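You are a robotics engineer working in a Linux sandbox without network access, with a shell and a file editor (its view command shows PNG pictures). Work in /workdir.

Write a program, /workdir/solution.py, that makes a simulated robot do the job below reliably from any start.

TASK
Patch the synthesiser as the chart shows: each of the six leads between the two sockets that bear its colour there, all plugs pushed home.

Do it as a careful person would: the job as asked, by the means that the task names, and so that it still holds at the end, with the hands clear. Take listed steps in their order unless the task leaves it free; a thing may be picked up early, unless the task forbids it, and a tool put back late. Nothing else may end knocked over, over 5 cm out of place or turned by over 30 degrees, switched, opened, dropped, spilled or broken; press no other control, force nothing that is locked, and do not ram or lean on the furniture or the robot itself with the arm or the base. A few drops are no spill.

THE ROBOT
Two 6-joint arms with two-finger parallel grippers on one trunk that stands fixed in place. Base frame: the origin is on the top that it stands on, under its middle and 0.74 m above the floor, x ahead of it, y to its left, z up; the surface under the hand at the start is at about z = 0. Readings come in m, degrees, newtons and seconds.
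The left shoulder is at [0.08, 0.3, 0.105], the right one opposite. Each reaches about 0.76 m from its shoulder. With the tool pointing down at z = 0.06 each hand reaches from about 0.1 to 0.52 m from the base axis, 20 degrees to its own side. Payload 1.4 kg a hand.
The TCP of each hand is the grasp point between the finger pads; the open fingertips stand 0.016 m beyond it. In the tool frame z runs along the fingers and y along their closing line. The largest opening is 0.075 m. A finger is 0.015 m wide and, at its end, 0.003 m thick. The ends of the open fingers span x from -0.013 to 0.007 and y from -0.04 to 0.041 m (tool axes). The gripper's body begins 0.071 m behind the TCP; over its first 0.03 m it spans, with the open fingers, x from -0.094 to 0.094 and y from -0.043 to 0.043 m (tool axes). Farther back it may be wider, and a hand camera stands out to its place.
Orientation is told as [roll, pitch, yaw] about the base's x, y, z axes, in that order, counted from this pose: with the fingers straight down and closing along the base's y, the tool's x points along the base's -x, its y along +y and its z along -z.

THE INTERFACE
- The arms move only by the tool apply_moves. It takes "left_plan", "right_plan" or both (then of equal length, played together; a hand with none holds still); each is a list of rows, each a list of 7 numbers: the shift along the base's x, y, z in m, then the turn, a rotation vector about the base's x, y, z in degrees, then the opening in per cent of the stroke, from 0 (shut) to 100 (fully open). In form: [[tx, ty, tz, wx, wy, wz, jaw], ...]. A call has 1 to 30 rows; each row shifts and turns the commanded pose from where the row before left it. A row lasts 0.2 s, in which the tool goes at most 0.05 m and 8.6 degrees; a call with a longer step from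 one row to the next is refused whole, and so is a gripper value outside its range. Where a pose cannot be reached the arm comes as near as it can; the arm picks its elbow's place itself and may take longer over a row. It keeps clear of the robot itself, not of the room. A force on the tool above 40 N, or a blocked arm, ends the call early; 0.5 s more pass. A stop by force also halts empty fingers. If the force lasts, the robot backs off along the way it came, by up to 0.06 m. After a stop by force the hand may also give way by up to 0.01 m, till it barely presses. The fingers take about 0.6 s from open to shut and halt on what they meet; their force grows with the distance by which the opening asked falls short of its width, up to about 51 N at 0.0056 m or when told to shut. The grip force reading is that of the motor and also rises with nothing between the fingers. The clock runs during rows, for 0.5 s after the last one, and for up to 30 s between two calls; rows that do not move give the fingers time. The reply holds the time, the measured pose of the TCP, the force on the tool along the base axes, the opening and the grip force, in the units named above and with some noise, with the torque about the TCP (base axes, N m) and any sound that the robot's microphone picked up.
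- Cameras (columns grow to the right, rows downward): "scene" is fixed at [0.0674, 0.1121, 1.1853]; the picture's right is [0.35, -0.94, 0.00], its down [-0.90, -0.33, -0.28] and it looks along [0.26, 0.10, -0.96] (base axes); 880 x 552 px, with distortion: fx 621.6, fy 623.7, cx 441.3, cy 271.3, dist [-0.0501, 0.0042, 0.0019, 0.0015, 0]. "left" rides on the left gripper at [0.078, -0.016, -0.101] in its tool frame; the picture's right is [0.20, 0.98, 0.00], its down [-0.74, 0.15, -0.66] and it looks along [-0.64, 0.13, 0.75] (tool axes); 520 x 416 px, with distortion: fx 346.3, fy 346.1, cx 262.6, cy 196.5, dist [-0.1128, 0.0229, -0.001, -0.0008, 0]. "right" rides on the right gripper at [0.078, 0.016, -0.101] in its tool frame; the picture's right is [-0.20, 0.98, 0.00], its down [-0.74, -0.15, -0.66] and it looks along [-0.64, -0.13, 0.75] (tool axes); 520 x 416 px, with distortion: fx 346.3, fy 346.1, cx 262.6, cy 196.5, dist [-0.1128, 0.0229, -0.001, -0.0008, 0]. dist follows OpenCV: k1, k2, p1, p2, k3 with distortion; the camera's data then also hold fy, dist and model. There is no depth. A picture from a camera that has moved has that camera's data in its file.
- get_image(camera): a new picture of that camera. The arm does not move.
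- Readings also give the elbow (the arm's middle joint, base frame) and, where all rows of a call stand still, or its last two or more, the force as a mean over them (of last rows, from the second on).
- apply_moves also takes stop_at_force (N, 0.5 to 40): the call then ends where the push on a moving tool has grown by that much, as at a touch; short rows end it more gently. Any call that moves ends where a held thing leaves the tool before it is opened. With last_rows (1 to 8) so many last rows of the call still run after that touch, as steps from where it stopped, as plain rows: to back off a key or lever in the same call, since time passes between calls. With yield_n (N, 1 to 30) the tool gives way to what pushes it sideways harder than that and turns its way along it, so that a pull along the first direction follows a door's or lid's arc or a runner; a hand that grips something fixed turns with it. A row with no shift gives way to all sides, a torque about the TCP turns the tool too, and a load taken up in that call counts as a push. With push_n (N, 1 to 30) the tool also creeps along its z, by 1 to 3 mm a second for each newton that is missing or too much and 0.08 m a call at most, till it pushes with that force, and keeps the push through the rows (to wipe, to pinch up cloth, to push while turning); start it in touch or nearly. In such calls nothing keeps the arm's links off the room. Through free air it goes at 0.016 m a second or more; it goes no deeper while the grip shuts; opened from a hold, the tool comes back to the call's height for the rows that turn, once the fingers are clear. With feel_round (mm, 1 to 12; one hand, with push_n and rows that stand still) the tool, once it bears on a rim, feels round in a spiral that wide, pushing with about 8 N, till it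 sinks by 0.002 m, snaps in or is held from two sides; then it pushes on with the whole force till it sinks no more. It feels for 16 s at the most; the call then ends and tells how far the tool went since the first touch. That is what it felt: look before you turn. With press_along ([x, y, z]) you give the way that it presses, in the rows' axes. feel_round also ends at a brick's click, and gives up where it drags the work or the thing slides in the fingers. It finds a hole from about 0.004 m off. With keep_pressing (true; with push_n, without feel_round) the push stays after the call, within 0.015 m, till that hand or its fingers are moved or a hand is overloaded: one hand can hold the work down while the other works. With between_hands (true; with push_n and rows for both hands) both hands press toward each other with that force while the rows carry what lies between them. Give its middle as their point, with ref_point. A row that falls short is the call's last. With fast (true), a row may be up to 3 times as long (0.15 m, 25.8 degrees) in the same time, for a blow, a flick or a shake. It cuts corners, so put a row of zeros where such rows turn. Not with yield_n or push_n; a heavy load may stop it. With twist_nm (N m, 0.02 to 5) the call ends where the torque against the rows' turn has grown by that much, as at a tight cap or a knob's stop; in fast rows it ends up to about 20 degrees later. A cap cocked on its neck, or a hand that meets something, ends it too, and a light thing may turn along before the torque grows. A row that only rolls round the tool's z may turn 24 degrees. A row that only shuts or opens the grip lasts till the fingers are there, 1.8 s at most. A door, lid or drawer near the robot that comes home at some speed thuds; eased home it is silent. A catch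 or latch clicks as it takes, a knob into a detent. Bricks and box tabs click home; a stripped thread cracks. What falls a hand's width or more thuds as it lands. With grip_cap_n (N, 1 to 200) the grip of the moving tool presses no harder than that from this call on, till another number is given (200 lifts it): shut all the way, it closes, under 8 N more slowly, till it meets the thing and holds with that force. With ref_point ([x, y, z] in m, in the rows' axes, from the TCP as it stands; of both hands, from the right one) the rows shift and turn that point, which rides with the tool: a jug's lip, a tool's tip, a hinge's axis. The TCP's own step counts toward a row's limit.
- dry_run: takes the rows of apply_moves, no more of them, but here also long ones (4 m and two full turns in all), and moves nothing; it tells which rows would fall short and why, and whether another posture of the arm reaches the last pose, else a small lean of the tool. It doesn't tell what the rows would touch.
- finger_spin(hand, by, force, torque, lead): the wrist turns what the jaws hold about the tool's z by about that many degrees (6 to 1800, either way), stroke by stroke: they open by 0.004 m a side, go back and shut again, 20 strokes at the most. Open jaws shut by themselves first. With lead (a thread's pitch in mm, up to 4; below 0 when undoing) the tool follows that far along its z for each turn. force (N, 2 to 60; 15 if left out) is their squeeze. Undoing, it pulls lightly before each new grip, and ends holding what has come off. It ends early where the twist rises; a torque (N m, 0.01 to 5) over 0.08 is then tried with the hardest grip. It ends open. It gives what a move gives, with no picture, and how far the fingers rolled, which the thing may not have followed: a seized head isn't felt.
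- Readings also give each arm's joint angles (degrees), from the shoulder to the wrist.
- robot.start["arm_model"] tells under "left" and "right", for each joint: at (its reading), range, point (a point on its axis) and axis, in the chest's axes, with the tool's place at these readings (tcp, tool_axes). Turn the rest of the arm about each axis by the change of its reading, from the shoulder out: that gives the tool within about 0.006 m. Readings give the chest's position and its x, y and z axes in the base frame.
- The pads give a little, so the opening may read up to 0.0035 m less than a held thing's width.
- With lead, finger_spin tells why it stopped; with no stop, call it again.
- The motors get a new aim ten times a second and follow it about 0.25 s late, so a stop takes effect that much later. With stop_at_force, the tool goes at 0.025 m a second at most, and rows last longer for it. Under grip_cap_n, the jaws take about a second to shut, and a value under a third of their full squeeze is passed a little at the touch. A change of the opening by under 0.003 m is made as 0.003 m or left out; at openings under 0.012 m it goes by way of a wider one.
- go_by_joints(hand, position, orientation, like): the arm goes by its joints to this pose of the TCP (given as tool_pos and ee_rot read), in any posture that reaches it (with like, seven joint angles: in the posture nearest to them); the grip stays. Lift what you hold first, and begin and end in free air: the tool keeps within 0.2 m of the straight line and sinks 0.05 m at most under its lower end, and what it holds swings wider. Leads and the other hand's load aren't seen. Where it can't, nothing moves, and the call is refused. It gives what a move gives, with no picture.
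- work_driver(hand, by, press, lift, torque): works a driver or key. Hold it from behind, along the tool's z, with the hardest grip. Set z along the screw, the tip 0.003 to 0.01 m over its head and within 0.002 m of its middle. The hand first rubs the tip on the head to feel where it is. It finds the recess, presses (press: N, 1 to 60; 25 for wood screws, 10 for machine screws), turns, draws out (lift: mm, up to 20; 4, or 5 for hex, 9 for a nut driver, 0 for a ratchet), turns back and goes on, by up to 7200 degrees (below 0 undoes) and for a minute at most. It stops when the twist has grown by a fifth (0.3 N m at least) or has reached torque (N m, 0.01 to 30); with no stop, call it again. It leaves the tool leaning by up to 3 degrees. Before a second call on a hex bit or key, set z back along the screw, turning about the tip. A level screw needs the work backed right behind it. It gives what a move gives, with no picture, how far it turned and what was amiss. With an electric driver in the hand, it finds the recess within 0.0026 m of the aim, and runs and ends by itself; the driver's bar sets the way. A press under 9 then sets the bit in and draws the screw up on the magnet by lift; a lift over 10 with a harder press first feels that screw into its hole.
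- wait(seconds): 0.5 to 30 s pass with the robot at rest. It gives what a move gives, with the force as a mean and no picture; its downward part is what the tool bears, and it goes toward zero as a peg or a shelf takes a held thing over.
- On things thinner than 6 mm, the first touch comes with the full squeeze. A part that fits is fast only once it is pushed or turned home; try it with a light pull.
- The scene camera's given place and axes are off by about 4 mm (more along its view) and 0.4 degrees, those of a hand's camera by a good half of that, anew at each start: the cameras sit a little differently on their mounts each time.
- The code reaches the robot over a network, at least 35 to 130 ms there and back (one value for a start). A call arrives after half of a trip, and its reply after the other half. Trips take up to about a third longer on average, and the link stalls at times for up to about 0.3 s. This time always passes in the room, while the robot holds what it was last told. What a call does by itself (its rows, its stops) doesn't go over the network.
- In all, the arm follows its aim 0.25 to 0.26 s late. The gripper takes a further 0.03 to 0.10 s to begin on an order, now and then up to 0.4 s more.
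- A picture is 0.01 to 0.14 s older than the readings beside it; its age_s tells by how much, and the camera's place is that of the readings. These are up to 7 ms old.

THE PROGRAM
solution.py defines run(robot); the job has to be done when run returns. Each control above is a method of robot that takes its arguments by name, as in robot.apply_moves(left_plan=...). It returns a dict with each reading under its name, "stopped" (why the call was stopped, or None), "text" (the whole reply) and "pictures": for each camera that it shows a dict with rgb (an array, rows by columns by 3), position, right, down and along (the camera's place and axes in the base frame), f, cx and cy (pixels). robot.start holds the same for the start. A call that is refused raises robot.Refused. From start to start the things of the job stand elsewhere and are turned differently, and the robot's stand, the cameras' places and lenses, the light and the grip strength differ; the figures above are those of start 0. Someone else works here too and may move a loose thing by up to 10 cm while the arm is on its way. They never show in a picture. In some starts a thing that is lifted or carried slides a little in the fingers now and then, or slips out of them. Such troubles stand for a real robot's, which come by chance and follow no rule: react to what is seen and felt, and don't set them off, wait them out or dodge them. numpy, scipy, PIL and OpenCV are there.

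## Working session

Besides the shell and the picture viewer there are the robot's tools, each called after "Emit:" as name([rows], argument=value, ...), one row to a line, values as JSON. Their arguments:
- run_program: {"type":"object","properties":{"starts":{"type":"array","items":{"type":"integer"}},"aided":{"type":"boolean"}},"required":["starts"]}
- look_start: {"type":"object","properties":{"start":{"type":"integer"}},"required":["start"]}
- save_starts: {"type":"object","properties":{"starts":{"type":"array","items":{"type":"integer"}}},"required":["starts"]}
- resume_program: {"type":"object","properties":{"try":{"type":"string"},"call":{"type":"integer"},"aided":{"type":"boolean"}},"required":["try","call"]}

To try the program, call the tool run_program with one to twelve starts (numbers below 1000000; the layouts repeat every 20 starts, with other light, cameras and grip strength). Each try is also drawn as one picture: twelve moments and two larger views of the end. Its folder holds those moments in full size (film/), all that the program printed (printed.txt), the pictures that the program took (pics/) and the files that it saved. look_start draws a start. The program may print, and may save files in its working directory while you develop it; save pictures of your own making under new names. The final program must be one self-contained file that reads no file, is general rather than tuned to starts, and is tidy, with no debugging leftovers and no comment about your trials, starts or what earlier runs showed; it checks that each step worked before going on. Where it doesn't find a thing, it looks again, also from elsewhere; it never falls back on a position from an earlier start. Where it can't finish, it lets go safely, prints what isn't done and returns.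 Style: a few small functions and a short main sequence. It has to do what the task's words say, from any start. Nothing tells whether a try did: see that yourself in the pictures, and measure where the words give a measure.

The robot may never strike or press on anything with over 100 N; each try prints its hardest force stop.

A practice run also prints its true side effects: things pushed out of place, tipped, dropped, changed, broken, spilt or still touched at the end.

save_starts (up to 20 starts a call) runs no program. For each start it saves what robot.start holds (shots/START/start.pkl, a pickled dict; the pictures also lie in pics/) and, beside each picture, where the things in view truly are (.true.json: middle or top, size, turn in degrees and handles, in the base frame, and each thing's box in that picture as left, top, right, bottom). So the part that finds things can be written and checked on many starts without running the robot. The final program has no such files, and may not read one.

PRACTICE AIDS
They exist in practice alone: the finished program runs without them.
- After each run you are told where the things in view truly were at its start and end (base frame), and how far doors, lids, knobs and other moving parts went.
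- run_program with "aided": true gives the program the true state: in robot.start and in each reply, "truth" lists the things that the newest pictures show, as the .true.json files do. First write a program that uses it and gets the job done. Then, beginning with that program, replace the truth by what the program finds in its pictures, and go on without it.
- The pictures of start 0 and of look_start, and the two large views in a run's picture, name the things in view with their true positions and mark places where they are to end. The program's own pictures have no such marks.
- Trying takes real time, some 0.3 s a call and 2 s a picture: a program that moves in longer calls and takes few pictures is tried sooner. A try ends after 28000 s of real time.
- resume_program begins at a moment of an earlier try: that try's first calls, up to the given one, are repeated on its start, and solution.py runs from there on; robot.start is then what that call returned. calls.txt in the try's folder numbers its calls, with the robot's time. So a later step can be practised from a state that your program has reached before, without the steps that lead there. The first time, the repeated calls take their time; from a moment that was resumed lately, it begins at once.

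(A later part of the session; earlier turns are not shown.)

```bash
cd /workdir && cat build.sh && wc -l p1_arm.py p2_see.py p3_plan.py p4_job.py dev.py && cat dev.py && cat p4_job.py
```

```text
#!/bin/bash
cd /workdir; cat p1_arm.py p2_see.py "$@" > solution.py; python3 -c "import solution"
  262 p1_arm.py
  591 p2_see.py
  229 p3_plan.py
  530 p4_job.py
  124 dev.py
 1736 total


# ---- development hooks (never part of the final file)
import pickle as _pk, time as _tm, sys as _sys, traceback as _tb
np.set_printoptions(precision=4,suppress=True,linewidth=200)
FORCE={}; LOG=[]; EV=[]; JOB=[]; CALLS=[0]; T0=_tm.time(); SIMT=[0]
def cname(c):
    h=np.angle(c,deg=True)%360
    return min({'red':28,'orange':54,'yellow':79,'green':170,'blue':245,'purple':305}.items(),key=lambda kv:abs(kv[1]-h))[0]
def ev(*a): EV.append(f"{SIMT[0]:.0f}/{_tm.time()-T0:.0f} c{CALLS[0]} v{len(LOG)-1} "+' '.join(str(x) for x in a))
class _Robot:
    def __init__(s,r): s.r=r; s.start=r.start; s.Refused=r.Refused
    def __getattr__(s,n):
        f=getattr(s.r,n)
        def g(**k):
            if _tm.time()-T0>MAXT[0]: raise Abort()
            CALLS[0]+=1; r=f(**k); SIMT[0]=r.get('time',SIMT[0]); s.last=r
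            if n=='apply_moves':
                FORCE.update({a:r[a+'_ft_force'] for a in ('left','right')})
                x=[l for l in r['text'].split('\n') if not l.strip().startswith(('left_','right_','chest','time','stops so far')) and 'allow a turn' not in l and l.strip()]
                if x or r['stopped']: ev('  !',r['stopped'],str(x)[:200],*([r[a+k] for a in ('left','right') for k in ('_tool_pos','_ee_rot','_ft_force')] if r['stopped'] else []))
            return r
        return g
def _devlook(self):
    r=self.robot.get_image(camera=self.name); pic=r['pictures'][self.name]
    v=View(self,pic); v.truth=r.get('truth'); v.n=len(LOG)
    f=_sys._getframe(1); tag=f.f_code.co_name+'<'+f.f_back.f_code.co_name
    s=JOB[0].synth
    LOG.append(dict(cam=self.name,pic={**pic,'rgb':cv2.imencode('.png',pic['rgb'])[1]},width=self.width,errors=self.errors.copy(),white=self.white.copy(),truth=v.truth,tag=tag,mount=self.mount,foot=self.foot,plugged=dict(s.plugged),call=CALLS[0],force=FORCE.get(self.name)))
    return v
Arm.look=_devlook
def _mm(v): return (np.asarray(v)*1000).round(1)
def _pl(p): return 'PAIR'*isinstance(p,Pair)+f"{_mm(p.middle).round()} h{bearing(p.axis):.0f} d{-np.degrees(np.arcsin(p.axis[2])):.0f}"
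def _wrap(name,fmt,obj=None):
    f=getattr(obj,name) if obj else globals()[name]
    def g(*a,**k):
        r=f(*a,**k); t=fmt(r,*a,**k)
        if t: ev(name,t)
        return r
    if obj: setattr(obj,name,g)
    else: globals()[name]=g
def _held(r,view,colour,synth,guess,on_panel=False):
    LOG[view.n].update(colour=colour,guess=(guess.middle,guess.angle()),held=(r.middle,r.axes),on_panel=on_panel,pose=(view.place,view.axes),located=getattr(view,'located',None))
    P_,R_=view.tool(); p=r.carried(P_,R_); loc=synth.local(p.tip); so=min(SOCKETS,key=lambda s:distance(socket_place(*s),loc))
    tr=[t for t in view.truth or [] if t['name']==cname(colour)+' plug' and distance(t['centre'],p.middle)<0.03]
    return (f"T{tr[0]['tilt']}/z{tr[0]['centre'][2]*1000:.0f} " if tr else '')+f"{cname(colour)} {_mm(r.middle)} tip{so}{_mm(loc-socket_place(*so))} sw{(bearing(-R_[:,0])-bearing(p.tip-view.arm.foot)+180)%360-180:.0f}{'' if view.located else ' NOLOC'}"+(' PANEL' if on_panel else '')+(' BLIND' if r is guess else '')
_wrap('held_plug',_held)
_wrap('locate',lambda r,s,v:setattr(v,'located',r),Synth)
_wrap('loose_plugs',lambda r,v,c,s:r and cname(c)+' '+'; '.join(map(_pl,r)))
_wrap('fit_loose_plug',lambda r,vs,c,s,g:len(vs)>1 and _pl(r[0])+f' m{r[1]:.2f}')
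def _rh(r,v,colour,synth,guess,pivot,sure,*k):
    LOG[v.n].update(plug=(r[0].middle,r[0].axes),colour=colour,open=cv2.imencode('.png',(v.open*255).astype(np.uint8))[1],guess=(guess.middle,guess.axes),pivot=pivot,sure=sure,k=k)
    tr=[t for t in v.truth or [] if t['name']==cname(colour)+' plug']
    tr=min(tr,key=lambda t:distance(t['centre'],r[0].middle)) if tr else None
    e=f" err{_mm((r[0].middle+r[0].axis*0.001-tr['centre'])@r[0].axes).round()} T{tr['tilt']}/{tr['yaw']+90:.0f}" if tr else ''
    return f"{v.arm.name[0]}{'L' if pivot is Z else 'H'} d{_mm((r[0].middle-guess.middle)@guess.axes)} t{np.degrees(np.arccos(min(1,r[0].axis@guess.axis))):.0f} m{r[1]:.2f} {_pl(r[0])}"+e+f" q{inverse(v.arm.foot,*v.read).round().astype(int)}"
_wrap('refit',_rh)
_wrap('grip',lambda r,a,o,*k:o==0 and f'{a.name} w{a.width}',Arm)
_wrap('pair_up',lambda r,*a:str(r and {cname(c):s for c,s in r.items()}))
_wrap('best_meetings',lambda r,arms,s,st,o,t:f"span{distance(r[0],o)*1000:.0f} "+' '.join(_pl(Plug(r[0],w[arms[0]][:,2])) for w in r[1]))
_wrap('best_ferry',lambda r,*a:f"{r[0]:.1f}"+(f" {r[1].name} a{r[2][0]} l{r[3]}" if r[1] else ''))
_wrap('lay',lambda r,s,c,a:f"{a.name} a{a.hold[0]} at {_mm(s.last_seen[c]).round()}",Patcher)
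_wrap('spread',lambda r,s,p:_pl(p),Patcher)
_wrap('measure',lambda r,s,v,c,p:'ok '+_pl(r) if r else 'REJECT '+_pl(p),Patcher)
_wrap('take',lambda r,s,c,p,arm,a,l:f"{arm.name} a{a[0]} l{l} w{arm.width}",Patcher)
_wrap('plug_in',lambda r,s,c,so:f"===== {cname(c)} {so}",Patcher)
_wrap('crossed',lambda r,v,s,so:r and f'{so}')
_wrap('in_place',lambda r,s,v:not r and 'NO',Synth)
_wrap('seek',lambda r,s,v:f'{r} {_mm(s.origin)}',Synth)
def _gu(r,v,s,so):
    tr=[t for t in v.truth or [] if t['name']==cname(s.plugged[so])+' plug' and distance(t['centre'][:2],s.socket(so)[:2])<0.015]
    return f'{so} {r*1000:.1f}'+(f" T{tr[0]['centre'][2]*1000-72:.0f}" if tr else '')
_wrap('gap_under',_gu)
_wrap('let_go',lambda r,s,so:f'{r*1000:.1f}',Patcher)
_wrap('inspect',lambda r,s:f'redo {s.redo} n{len(s.synth.plugged)}',Patcher)
_wrap('unplug',lambda r,s,so:f"{so}",Patcher)
_rock=Patcher.press
def _r(s,held,load,tilts,done=snapped):
    out=[]; a=s.left; z0=held.carried(*a.true_pose()).tip[2]-s.synth.origin[2]
    def d(t):
        r=bool(done and done(t)); out.append(f"{(held.carried(*a.true_pose()).tip[2]-s.synth.origin[2])*1000:.1f}/{FORCE['left'][2]:.0f}"); return r
    r=_rock(s,held,load,tilts,d); ev('rock',load,f'{z0*1000:.1f}:',' '.join(out),r); return r
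Patcher.press=_r
STATE={}; MAXT=[6600]; MAXTROUBLE=[9]
def snap(**kw):
    j=JOB[0]
    STATE[CALLS[0]]=_pk.dumps(dict(arms=[{k:v for k,v in a.__dict__.items() if k not in('robot','room')} for a in j.arms],synth={k:v for k,v in j.synth.__dict__.items() if k not in('sightings','map')},job={k:v for k,v in j.__dict__.items() if k not in('left','right','arms','synth')},**kw))
def restore(robot,run,call):
    import glob
    D=_pk.load(open(sorted(glob.glob(f'/workdir/runs/{run}*'))[-1]+'/state.pkl','rb')); S=_pk.loads(D['state'][call])
    j=Patcher.__new__(Patcher); JOB.append(j); j.left,j.right=j.arms=Arm.__new__(Arm),Arm.__new__(Arm)
    for a,d in zip(j.arms,S['arms']): a.__dict__.update(d); a.robot=robot; a.errors=np.r_[a.errors,0,0,0][:15]
    j.synth=Synth(None); j.synth.__dict__.update(S['synth']); j.synth.map=D['map']; j.__dict__.update(S['job']); j.left.room=j.right.room=j.synth; CALLS[0]=call
    return j,S
_ph=Patcher.push_home
def _h(s,c,so):
    snap(colour=c,socket=so); return _ph(s,c,so)
Patcher.push_home=_h
_fetch=Patcher.fetch
def _p(s,c):
    snap(colour=c); ev('----- start',cname(c)); return _fetch(s,c)
Patcher.fetch=_p
_chart=Patcher.chart
def _c(s): s.leads=_chart(s); return s.leads
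Patcher.chart=_c
_init=Patcher.__init__
def _i(s,r): _init(s,r); JOB.append(s)
Patcher.__init__=_i
_print=print
def print(*a):
    ev('PRINT',*a); _print(f'[{SIMT[0]:.0f}s v{len(LOG)-1}]',*a); MAXTROUBLE[0]-=1
    if MAXTROUBLE[0]==0: raise Abort()
class Abort(BaseException): pass
_run=run
def run(robot):
    try: _run(_Robot(robot))
    except Abort: _print('ABORT')
    except Exception: _print(_tb.format_exc()[-500:])
    finally:
        j=JOB[0]; s=j.synth
        _pk.dump(dict(log=LOG,origin=s.origin,axes=s.axes,map=getattr(s,'map',None),colours=s.colours,errors={a.name:a.errors for a in j.arms},white={a.name:a.white for a in j.arms}),open('log.pkl','wb'))
        _pk.dump(dict(state=STATE,map=getattr(s,'map',None)),open('state.pkl','wb'))
        open('ev.txt','w').write('\n'.join(EV)+'\n')
        _print('plugged',len(s.plugged),'views',len(LOG),'calls',CALLS[0],'real',round(_tm.time()-T0))


# Where the cameras go to see the grid and the chart, from the grid's middle, and the wrist's roll there.
GRID_VIEWS = {"left": [((-0.06, 0.05, 0.33), 100), ((-0.05, 0.1, 0.22), 100), ((-0.1, -0.02, 0.22), 50),
                       ((-0.13, 0.03, 0.2), None), ((-0.1, 0.08, 0.22), -50), ((-0.04, -0.08, 0.22), -100),
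                       ((-0.05, 0.04, 0.26), -100), ((-0.1, 0, 0.35), -100), ((-0.1, 0, 0.3), 60)],
              "right": [((-0.05, -0.17, 0.3), 100), ((-0.1, -0.16, 0.22), 50), ((0, -0.22, 0.2), None),
                        ((-0.1, -0.02, 0.28), None), ((-0.02, -0.17, 0.22), -50), ((-0.08, -0.16, 0.27), -100),
                        ((-0.12, -0.1, 0.3), 100),
                        ((-0.05, -0.12, 0.3), -100)]}
CHART_VIEWS = [((-0.14, 0.02, 0.27), None), ((-0.12, -0.08, 0.3), None), ((-0.12, 0.1, 0.3), None),
               ((-0.12, 0.1, 0.3), 60), ((-0.12, -0.06, 0.3), -60), ((-0.16, 0.05, 0.33), None)]
CHECK_VIEWS = [((-0.2, 0, 0.24), None), ((-0.17, 0.14, 0.24), None), ((-0.17, -0.14, 0.24), None),
               ((-0.05, 0.22, 0.24), 60), ((-0.05, -0.22, 0.24), -60), ((-0.12, 0, 0.3), 100)]
# Where loose plugs are looked for: on the table to the right, and on the board round the synthesiser.
TABLE_SPOTS = [(0.43, -0.2), (0.43, -0.42), (0.25, -0.3), (0.58, -0.3)]
BOARD_SPOTS = [(-0.05, 0.27), (-0.08, -0.25), (-0.1, 0), (0.05, 0), (0.08, -0.25), (0.08, 0.27)]
# Where the pin is set down, one try after another, in millimetres from the socket's middle along the tool's x and y.
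TRIES = [(1.5, 0), (0.5, 0), (2.5, 0), (-1, 0), (0.5, 1.5), (0.5, -1.5), (1, 0), (4, 0), (-2.5, 0), (1, 3), (1, -3)]


class OutOfReach(Trouble):
    """A loose plug cannot be found or got at."""


def holds(arm):
    """Whether the opening tells of a plug's pin or body, whichever the hand has gripped."""
    least, most = (0.0012, 0.005) if arm.hold and arm.hold[1] > BODY_HALF else (0.009, 0.017)
    return arm.opening == 0 and least < arm.width < most


class Patcher:
    """Both arms at work on the synthesiser."""

    def __init__(self, robot):
        self.synth = Synth(np.array([0.33, 0.19, PANEL_Z]))
        self.left, self.right = self.arms = Arm(robot, "left", self.synth), Arm(robot, "right", self.synth)
        self.last_seen = {}              # colour: where its loose end is thought to be
        self.grasps = {}                 # socket: the left hand's grip on its plug and its axes, in the synthesiser's
        self.redo = set()                # sockets whose plugs are to be pulled out and put in again

    def rest(self, arm):
        side = np.sign(arm.foot[1])
        p = np.array([0.22, 0.45 * side, 0.22])
        if distance(arm.true_pose()[0], p) > 0.05:
            arm.travel(p, turn(Z * 45 * side) @ turn(-Y * 30) @ TOOL_DOWN)

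    def use(self, arm):
        self.rest(self.right if arm is self.left else self.left)

    def look_at(self, arm, target, eye, roll=None):
        self.use(arm)
        things, arm.opening = fixtures(self.synth), STROKE
        for lift in np.arange(0, 0.2, 0.03):
            p, R = arm.view_pose(eye + Z * lift, target, roll)
            if p[2] > self.synth.ground(p) + 0.07 and clearance(self.synth, things, p, R, STROKE) > 0.025:
                break
        with suppress(Trouble):          # any pose near the wanted one gives a view
            arm.travel(p, R)
        return arm.look()

    def survey(self, arm, wanted):
        """Calibrate this arm on the socket grid. Till all of it has been seen, a part of it only guides the views."""
        synth = self.synth
        for aside, (eye, roll) in itertools.product((0, -0.04, 0.04), GRID_VIEWS[arm.name]):
            middle = synth.origin + Y * aside
            view = self.look_at(arm, middle - Y * 0.03 * (arm is self.right), middle + eye, roll)
            sighting = sight_grid(view, synth.origin, 0.02 if synth.sightings else 0.06)
            if not sighting:
                continue
            place, axes, whole = sighting
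            if not synth.sightings:
                synth.origin = np.r_[(view.place - place)[:2], PANEL_Z]
            if whole or synth.sightings:
                synth.sightings.append((view, (place, axes)))
                synth.calibrate(self.arms)
                wanted -= 1
                if not wanted:
                    return
        raise Trouble(f"the {arm.name} camera did not find the sockets")

    def chart(self):
        synth, tints = self.synth, {}
        for eye, roll in CHART_VIEWS * 2:
            target = synth.point(CHART_FOOT + CHART_UP * 0.19 + Y * eye[1] * 0.6)
            view = self.look_at(self.left, target, synth.origin + eye, roll)
            tints.update(chart_tints(view, synth))
            leads = pair_up(tints)
            if leads:
                synth.colours = list(leads)
                return leads
        raise Trouble("the chart could not be read")

    def anchor(self, colour):
        """The socket that already holds a plug of this lead, or None."""
        return next((socket for socket, plugged in self.synth.plugged.items() if plugged == colour), None)

    def wants(self, colour):
        """How many plugs of this lead are still loose."""
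        return 2 - list(self.synth.plugged.values()).count(colour)

    def other_end(self, colour):
        """Where this lead leaves its other plug, and whether that one is in a socket."""
        anchor = self.anchor(colour)
        return (self.synth.socket(anchor) + Z * 0.04, True) if anchor else (self.last_seen.get(colour), False)

    def search_spots(self, colour):
        """Where to look for a lead's loose plugs, the likeliest place first."""
        synth, hint, (other_end, tied) = self.synth, self.last_seen.get(colour), self.other_end(colour)
        if tied:
            spots = [other_end + heading(angle) * 0.22 for angle in range(60, 301, 40)] + [other_end]
        else:
            spots = [np.r_[xy, 0] for xy in TABLE_SPOTS[:2]] + [synth.point(np.r_[xy, 0]) for xy in BOARD_SPOTS]
            spots += [np.r_[xy, 0] for xy in TABLE_SPOTS[2:]]
        spots = spots if hint is None else [hint] + sorted(spots, key=lambda spot: distance(spot, hint))
        return [np.array([max(spot[0], 0.18), spot[1], 0]) for spot in spots]

    def search(self, colour):
        """Views from above in search of a lead's loose plugs. What shows at the edge of one is looked at next."""
        def from_top(spot, way):
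            near_left = distance(spot[:2], self.left.foot[:2]) < 0.5
            arm = self.left if spot[1] > (-0.15 if near_left else 0.1) else self.right
            return self.look_at(arm, spot, spot + Z * 0.35, 100 * way * np.sign(arm.joints(*arm.true_pose())[5]))

        visited = []
        for way, spot in itertools.product((1, -1), self.search_spots(colour)):
            view = from_top(spot, way)
< truncated lines 261-355 >
...ug")

    def withdraw(self, arm, by, upward=0.0):
        """Let go and back off along the fingers."""
        arm.grip(0.021)
        p, R = arm.true_pose()
        arm.aim = arm.read
        arm.follow([arm.reachable(p + unit(Z * upward - R[:, 2]) * by * k, R) for k in (0.5, 1)], 0.02)

    def take(self, colour, plug, arm, grip, lean):
        """Grip a lying plug so and lift it; gives the arm."""
        self.use(arm)
        axes, arm.opening = from_above(plug, grip, lean), OPEN
        try:
            arm.travel(*first_look(arm, self.synth, fixtures(self.synth), plug.middle, axes, grip))
            self.seize(colour, plug, arm, axes, grip)
        except Trouble:
            arm.misses.append(gripping(plug.middle, axes, grip))
            raise
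        arm.lift(0.025)
        if not holds(arm):
            raise Trouble("the plug slipped out")
        return arm

    def places(self, colour):
        taken = [spot for lead, spot in self.last_seen.items() if lead != colour and self.wants(lead)]
        return laying_places(self.left, self.synth, *self.other_end(colour), taken)

    def lay(self, colour, arm):
        """Lay the plug in this hand on the board."""
        p, R = best_place(arm, self.synth, self.places(colour), arm.hold)[1]
        self.last_seen[colour] = p
        arm.travel(p + Z * 0.02, R)
        arm.go(*arm.reachable(p, R), 0.008)
        self.withdraw(arm, 0.04, 1)

    def spread(self, pair):
        """Part two plugs that lie side by side: put the shut fingers between their pins or tails and open them."""
        cost, *pick = cheapest((cost, arm, *way) for arm in self.arms
                               for cost, *way in picks(arm, self.synth, fixtures(self.synth), pair, PARTING_GRIPS))
        if cost == np.inf:
            raise OutOfReach("neither hand can get at the plugs")
        arm, grip, lean = pick
        self.use(arm)
        axes, arm.opening = from_above(pair, grip, lean), 0.001
        arm.misses.append(gripping(pair.middle, axes, grip))          # if this does not part them, another way may
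        arm.travel(*gripping(pair.middle, axes, grip, 0.03))
        arm.go(*gripping(pair.middle, axes, grip, 0.012))
        arm.go(*gripping(pair.middle - Z * 0.003, axes, grip), 0.008)
        arm.grip(0.03)
        arm.lift(0.03)

    def fetch(self, colour):
        """Pick up a loose plug of this lead, freeing it or moving it to a better place first; gives the arm."""
        synth = self.synth
        for moves in range(4):
            plug, others = self.find(colour)
            things, pair = fixtures(synth, others), crowd(plug, others)
            cost, *pick = best_pick(self.arms, synth, things, plug)
            if pair is plug or pair and cost > 3.5 + moves:
                self.spread(pair)
                continue
            if cost >= 3.5 + moves:
                ferry_cost, *ferry = best_ferry(self.arms, synth, things, plug, self.places(colour))
                if ferry_cost < 20:
                    self.lay(colour, self.take(colour, plug, *ferry))
                    continue
            if cost == np.inf:
                break
            return self.take(colour, plug, *pick)
        raise OutOfReach("neither hand can get at the plug")

    def hand_over(self, colour, giver, taker, spot, axes, grip):
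        """Pass the plug at this spot; `axes` and `grip` tell for each hand how it is held."""
        p, R = first_look(taker, self.synth, fixtures(self.synth), spot, axes[taker], grip[taker])
        moves = [(giver, gripping(spot, axes[giver], grip[giver])), (taker, taker.reachable(p - R[:, 2] * 0.04, R))]
        if distance(taker.true_pose()[0], spot) < 0.12:
            moves.reverse()
        taker.opening = OPEN
        for arm, pose in moves:
            arm.travel(*pose)
        if not holds(giver):
            raise Trouble("the plug slipped out")
        plug = in_fingers(grip[giver], giver.width).carried(*giver.true_pose())
        self.seize(colour, plug, taker, axes[taker], grip[taker], giver)
        self.withdraw(giver, 0.08)

    def stand_up(self, colour, holder, upright):
        """Have the left hand take the plug nearly in line with its fingers while the right one holds the pin."""
        stages = [(holder.hold, BY_PIN), (upright, BY_PIN)] if holder is self.left else [(upright, holder.hold)]
        spot, ways = best_meetings(self.arms, self.synth, stages, *self.other_end(colour))
        for grips, axes in zip(stages, ways):
            taker = self.right if holder is self.left else self.left
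            self.hand_over(colour, holder, taker, spot, axes, dict(zip(self.arms, grips)))
            holder = taker
        self.rest(self.right)

    def lay_tail(self, colour, socket, side):
        """Let the lead hang from the left hand and set its other plug down on this side of the synthesiser."""
        arm, target = self.left, self.synth.socket(socket)
        way = self.synth.axes @ unit([-0.25 - 3 * socket_place(*socket)[0], side, 0])
        spot = (target + way * 0.24) * [1, 1, 0] + Z * 0.2
        arm.travel(spot, frame(-Z, -arm.outward(spot)) @ turn(-Y * arm.hold[0]), 0.38)
        self.last_seen[colour] = (target + way * 0.21) * [1, 1, 0]

    def sight_tip(self, colour, held, on_panel=False):
        """The plug in the left fingers and the place of its pin's tip, by the panel's lettering."""
        view = self.left.look()
        if not holds(self.left):
            raise Trouble("the plug slipped out")
        self.synth.locate(view)
        held = held_plug(view, colour, self.synth, held, on_panel)
        return held, held.carried(*view.tool()).tip

    def steer(self, colour, held, target):
        """Lower the pin to just over `target`, correcting the way by sight; gives the plug and its tip's height."""
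        for height in (0.0055, 0.0035, 0.003, 0.003):
            held, tip = self.sight_tip(colour, held)
            level = self.tip_height(held) - (tip - target)[2]
            if distance(tip[:2], target[:2]) < 0.0007 and tip[2] < target[2] + 0.007:
                break
            self.left.shift(target + Z * height - tip)
        return held, level

    def tip_height(self, held):
        return held.carried(*self.left.true_pose()).tip[2]

    def press(self, held, force, steps, done=snapped):
        """Push the pin down with this force, at one tilt and twist after another, till `done`."""
        arm, load = self.left, force / STIFFNESS
        p, R = arm.true_pose(arm.aim)
        spot = (p + R @ held.tip)[:2]
        for tilt, twist in steps:
            tilted = turn(Z * twist) @ R @ turn(Y * tilt)
            pose = np.r_[spot, self.tip_height(held) - load] - tilted @ held.tip, tilted
            if arm.slack(*pose) > 0:
                text = arm.follow([pose], 0.004)
                if done and done(text):
                    return True
                load = np.clip(load + 0.5 * (force - arm.force[2]) / STIFFNESS, -0.02, 0.04)
        return False

    def seat(self, held, steps):
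        """Push on a plug that is nearly home. The jolt of its last slip may stop the arm."""
        with suppress(Trouble):
            self.press(held, PUSH, steps, None)

    def hover(self, socket):
        """Bring the plug over the socket, making sure that the synthesiser is there; gives the view and tool axes."""
        arm, synth, held, found = self.left, self.synth, in_fingers(self.left.hold), False
        for back in (0.04, 0.07, 0.02, 0.1):
            R = push_axes(arm, synth, held, socket)
            arm.travel(synth.socket(socket) + Z * 0.03 - R @ held.tip, R)
            view = arm.look()
            if synth.in_place(view) or found:
                return view, R
            overview = (synth.socket(socket) + synth.origin) / 2 + Z * (0.04 + back) - X * back
            arm.travel(*arm.reachable(overview - R @ held.tip, R))
            found = synth.seek(arm.look())
        raise Trouble("the panel is not where it was")

    def push_home(self, colour, socket):
        """Set the pin in the socket and push till it snaps or sticks fast. A miss shows where its tip truly is."""
        arm, synth = self.left, self.synth
        view, R = self.hover(socket)
        target, held = synth.socket(socket), held_plug(view, colour, synth, in_fingers(arm.hold, arm.width))
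        twisting = TWISTING if crossed(view, synth, socket) else []
        for offset in TRIES:
            aim = target + (R @ np.r_[offset, 0] * [1, 1, 0]) / 1000
            arm.go(aim + Z * 0.009 - R @ held.tip, R, 0.008)
            held, level = self.steer(colour, held, aim)
            home = self.press(held, TOUCH, STRAIGHT)
            depth = level - self.tip_height(held)
            if home or depth > 0.0035 and self.press(held, PUSH, twisting + ROCKING):
                self.seat(held, twisting or SEATING)          # it snaps a little short of its seat
                return
            if depth > 0.0035 and not self.pull_out(held, PULL, level):
                return
            if depth > 0.002:          # the pin was in the socket's mouth or the plug has slid, so touch the bare panel
                arm.lift(0.018)
                arm.go(target + R[:, 1] * 0.012 + Z * 0.009 - R @ held.tip, R, 0.008)
                self.press(held, TOUCH, STRAIGHT * 2, None)
            held = self.sight_tip(colour, held, on_panel=True)[0]
            arm.lift(0.018)
        raise Trouble("the pin did not go into the socket")

    def pull_out(self, held, force, level):
        """Pull and rock the plug till its tip is above this level; False if it sticks."""
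        return self.press(held, force, ROCKING, lambda _: self.tip_height(held) > level + 0.003)

    def let_go(self, socket):
        """Let go of a plug in its socket; gives how far it stands off the panel, if that shows."""
        self.left.lift(-0.002)
        self.withdraw(self.left, 0.04, 1)
        view = self.left.look()
        return gap_under(view, self.synth, socket) if self.synth.locate(view) else np.inf

    def grasp(self, socket, back=0.0):
        """The left hand's pose at a plug in this socket, or on its way there."""
        R = self.synth.axes @ self.grasps[socket][1]
        return self.synth.socket(socket) + Z * (BODY_HALF + 0.003) + unit(Z - R[:, 2]) * back, R

    def regrip(self, socket):
        """Take a plug as it was held when it went in; False if none is there."""
        arm = self.left
        arm.opening, arm.hold = OPEN, self.grasps[socket][0]
        for back in (0.012, 0):
            arm.go(*self.grasp(socket, back), 0.008)
        arm.grip(0)
        return holds(arm)

    def plug_in(self, colour, socket):
        """Push the plug in the left hand home and let go of it; while it stands high, push with a fresh grip."""
        self.push_home(colour, socket)
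        self.synth.plugged[socket] = colour
        self.grasps[socket] = self.left.hold, self.synth.axes.T @ self.left.true_pose(self.left.aim)[1]
        for pushes in range(3):
            gap = self.let_go(socket)
            if gap < 0.0023 or gap == np.inf or pushes == 2:
                break
            if self.regrip(socket):
                self.seat(in_fingers(self.left.hold), TWISTING + SEATING)

    def unplug(self, socket):
        arm, held = self.left, in_fingers(self.grasps[socket][0])
        self.use(arm)
        arm.opening = OPEN
        arm.travel(*self.grasp(socket, 0.04))
        if self.regrip(socket) and not self.pull_out(held, PULL - 4, self.synth.socket(socket)[2]):
            self.let_go(socket)
            raise Trouble("the plug sticks in its socket")
        del self.synth.plugged[socket]
        self.redo.remove(socket)
        if not holds(arm):
            raise Trouble("the plug has come out of its socket")

    def set_down(self, colour):
        """Leave both hands empty; a plug that one of them still holds is laid on the board."""
        for arm, other in (self.arms[::-1], self.arms):
            if holds(arm) and not holds(other):
                with suppress(Trouble):
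                    self.use(arm)
                with suppress(Trouble):
                    arm.lift(0.02)
                with suppress(Trouble):
                    self.lay(colour, arm)
            if arm.opening == 0:
                with suppress(Trouble):
                    self.withdraw(arm, 0.04, 1)

    def patch(self, colour, sockets):
        """Put both plugs of a lead into their sockets, or leave it for later: another lead may be in its way."""
        troubles = 0
        while troubles < 4 and self.unfinished(sockets):
            redo = [socket for socket in sockets if socket in self.redo]
            try:
                if redo:
                    self.unplug(redo[0])
                else:
                    grip = upright_grip(self.left, self.synth, set(sockets) - set(self.synth.plugged))
                    self.stand_up(colour, self.fetch(colour), grip)
                if not self.anchor(colour):
                    sockets, side = route(self.synth, sockets, self.last_seen[colour])
                    self.lay_tail(colour, sockets[0], side)
                self.plug_in(colour, next(socket for socket in sockets if socket not in self.synth.plugged))
            except Trouble as trouble:
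                print(f"Lead between sockets {sockets[0]} and {sockets[1]}: {trouble}.")
                troubles += 1
                if isinstance(trouble, OutOfReach) and self.anchor(colour):
                    self.redo.add(self.anchor(colour))
                self.set_down(colour)

    def inspect(self):
        """Look over the panel from several sides; a plug that is not seen fully home is to be put in again."""
        synth, unseen = self.synth, set(self.synth.plugged)
        for eye, roll in CHECK_VIEWS:
            view = self.look_at(self.left, synth.origin, synth.origin + eye, roll)
            if synth.seek(view):
                unseen = {socket for socket in unseen if gap_under(view, synth, socket) > 0.0035}
            if not unseen:
                return
        self.redo |= unseen

    def unfinished(self, sockets):
        return [socket for socket in sockets if socket in self.redo or socket not in self.synth.plugged]


def run(robot):
    job = Patcher(robot)
    try:
        job.survey(job.left, 7)
        job.synth.learn_panel(job.arms[:1])
        leads = job.chart()
        job.survey(job.right, 6)
        job.synth.learn_panel(job.arms)
        for _ in range(4):
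            for colour in work_order(leads):
                job.patch(colour, leads[colour])
            job.inspect()
            empty = job.unfinished(sum(leads.values(), []))
            if not empty:
                break
        else:
            print(f"Not done: no plug is home in the sockets {empty}, given as (column, row).")
    except Trouble as trouble:
        print(f"Not done: {trouble}.")
    for arm in job.arms:
        with suppress(Trouble):
            job.rest(arm)
```

```bash
cd /workdir && ./build.sh p3_plan.py p4_job.py dev.py && wc -l solution.py
```

```text
1736 solution.py
```

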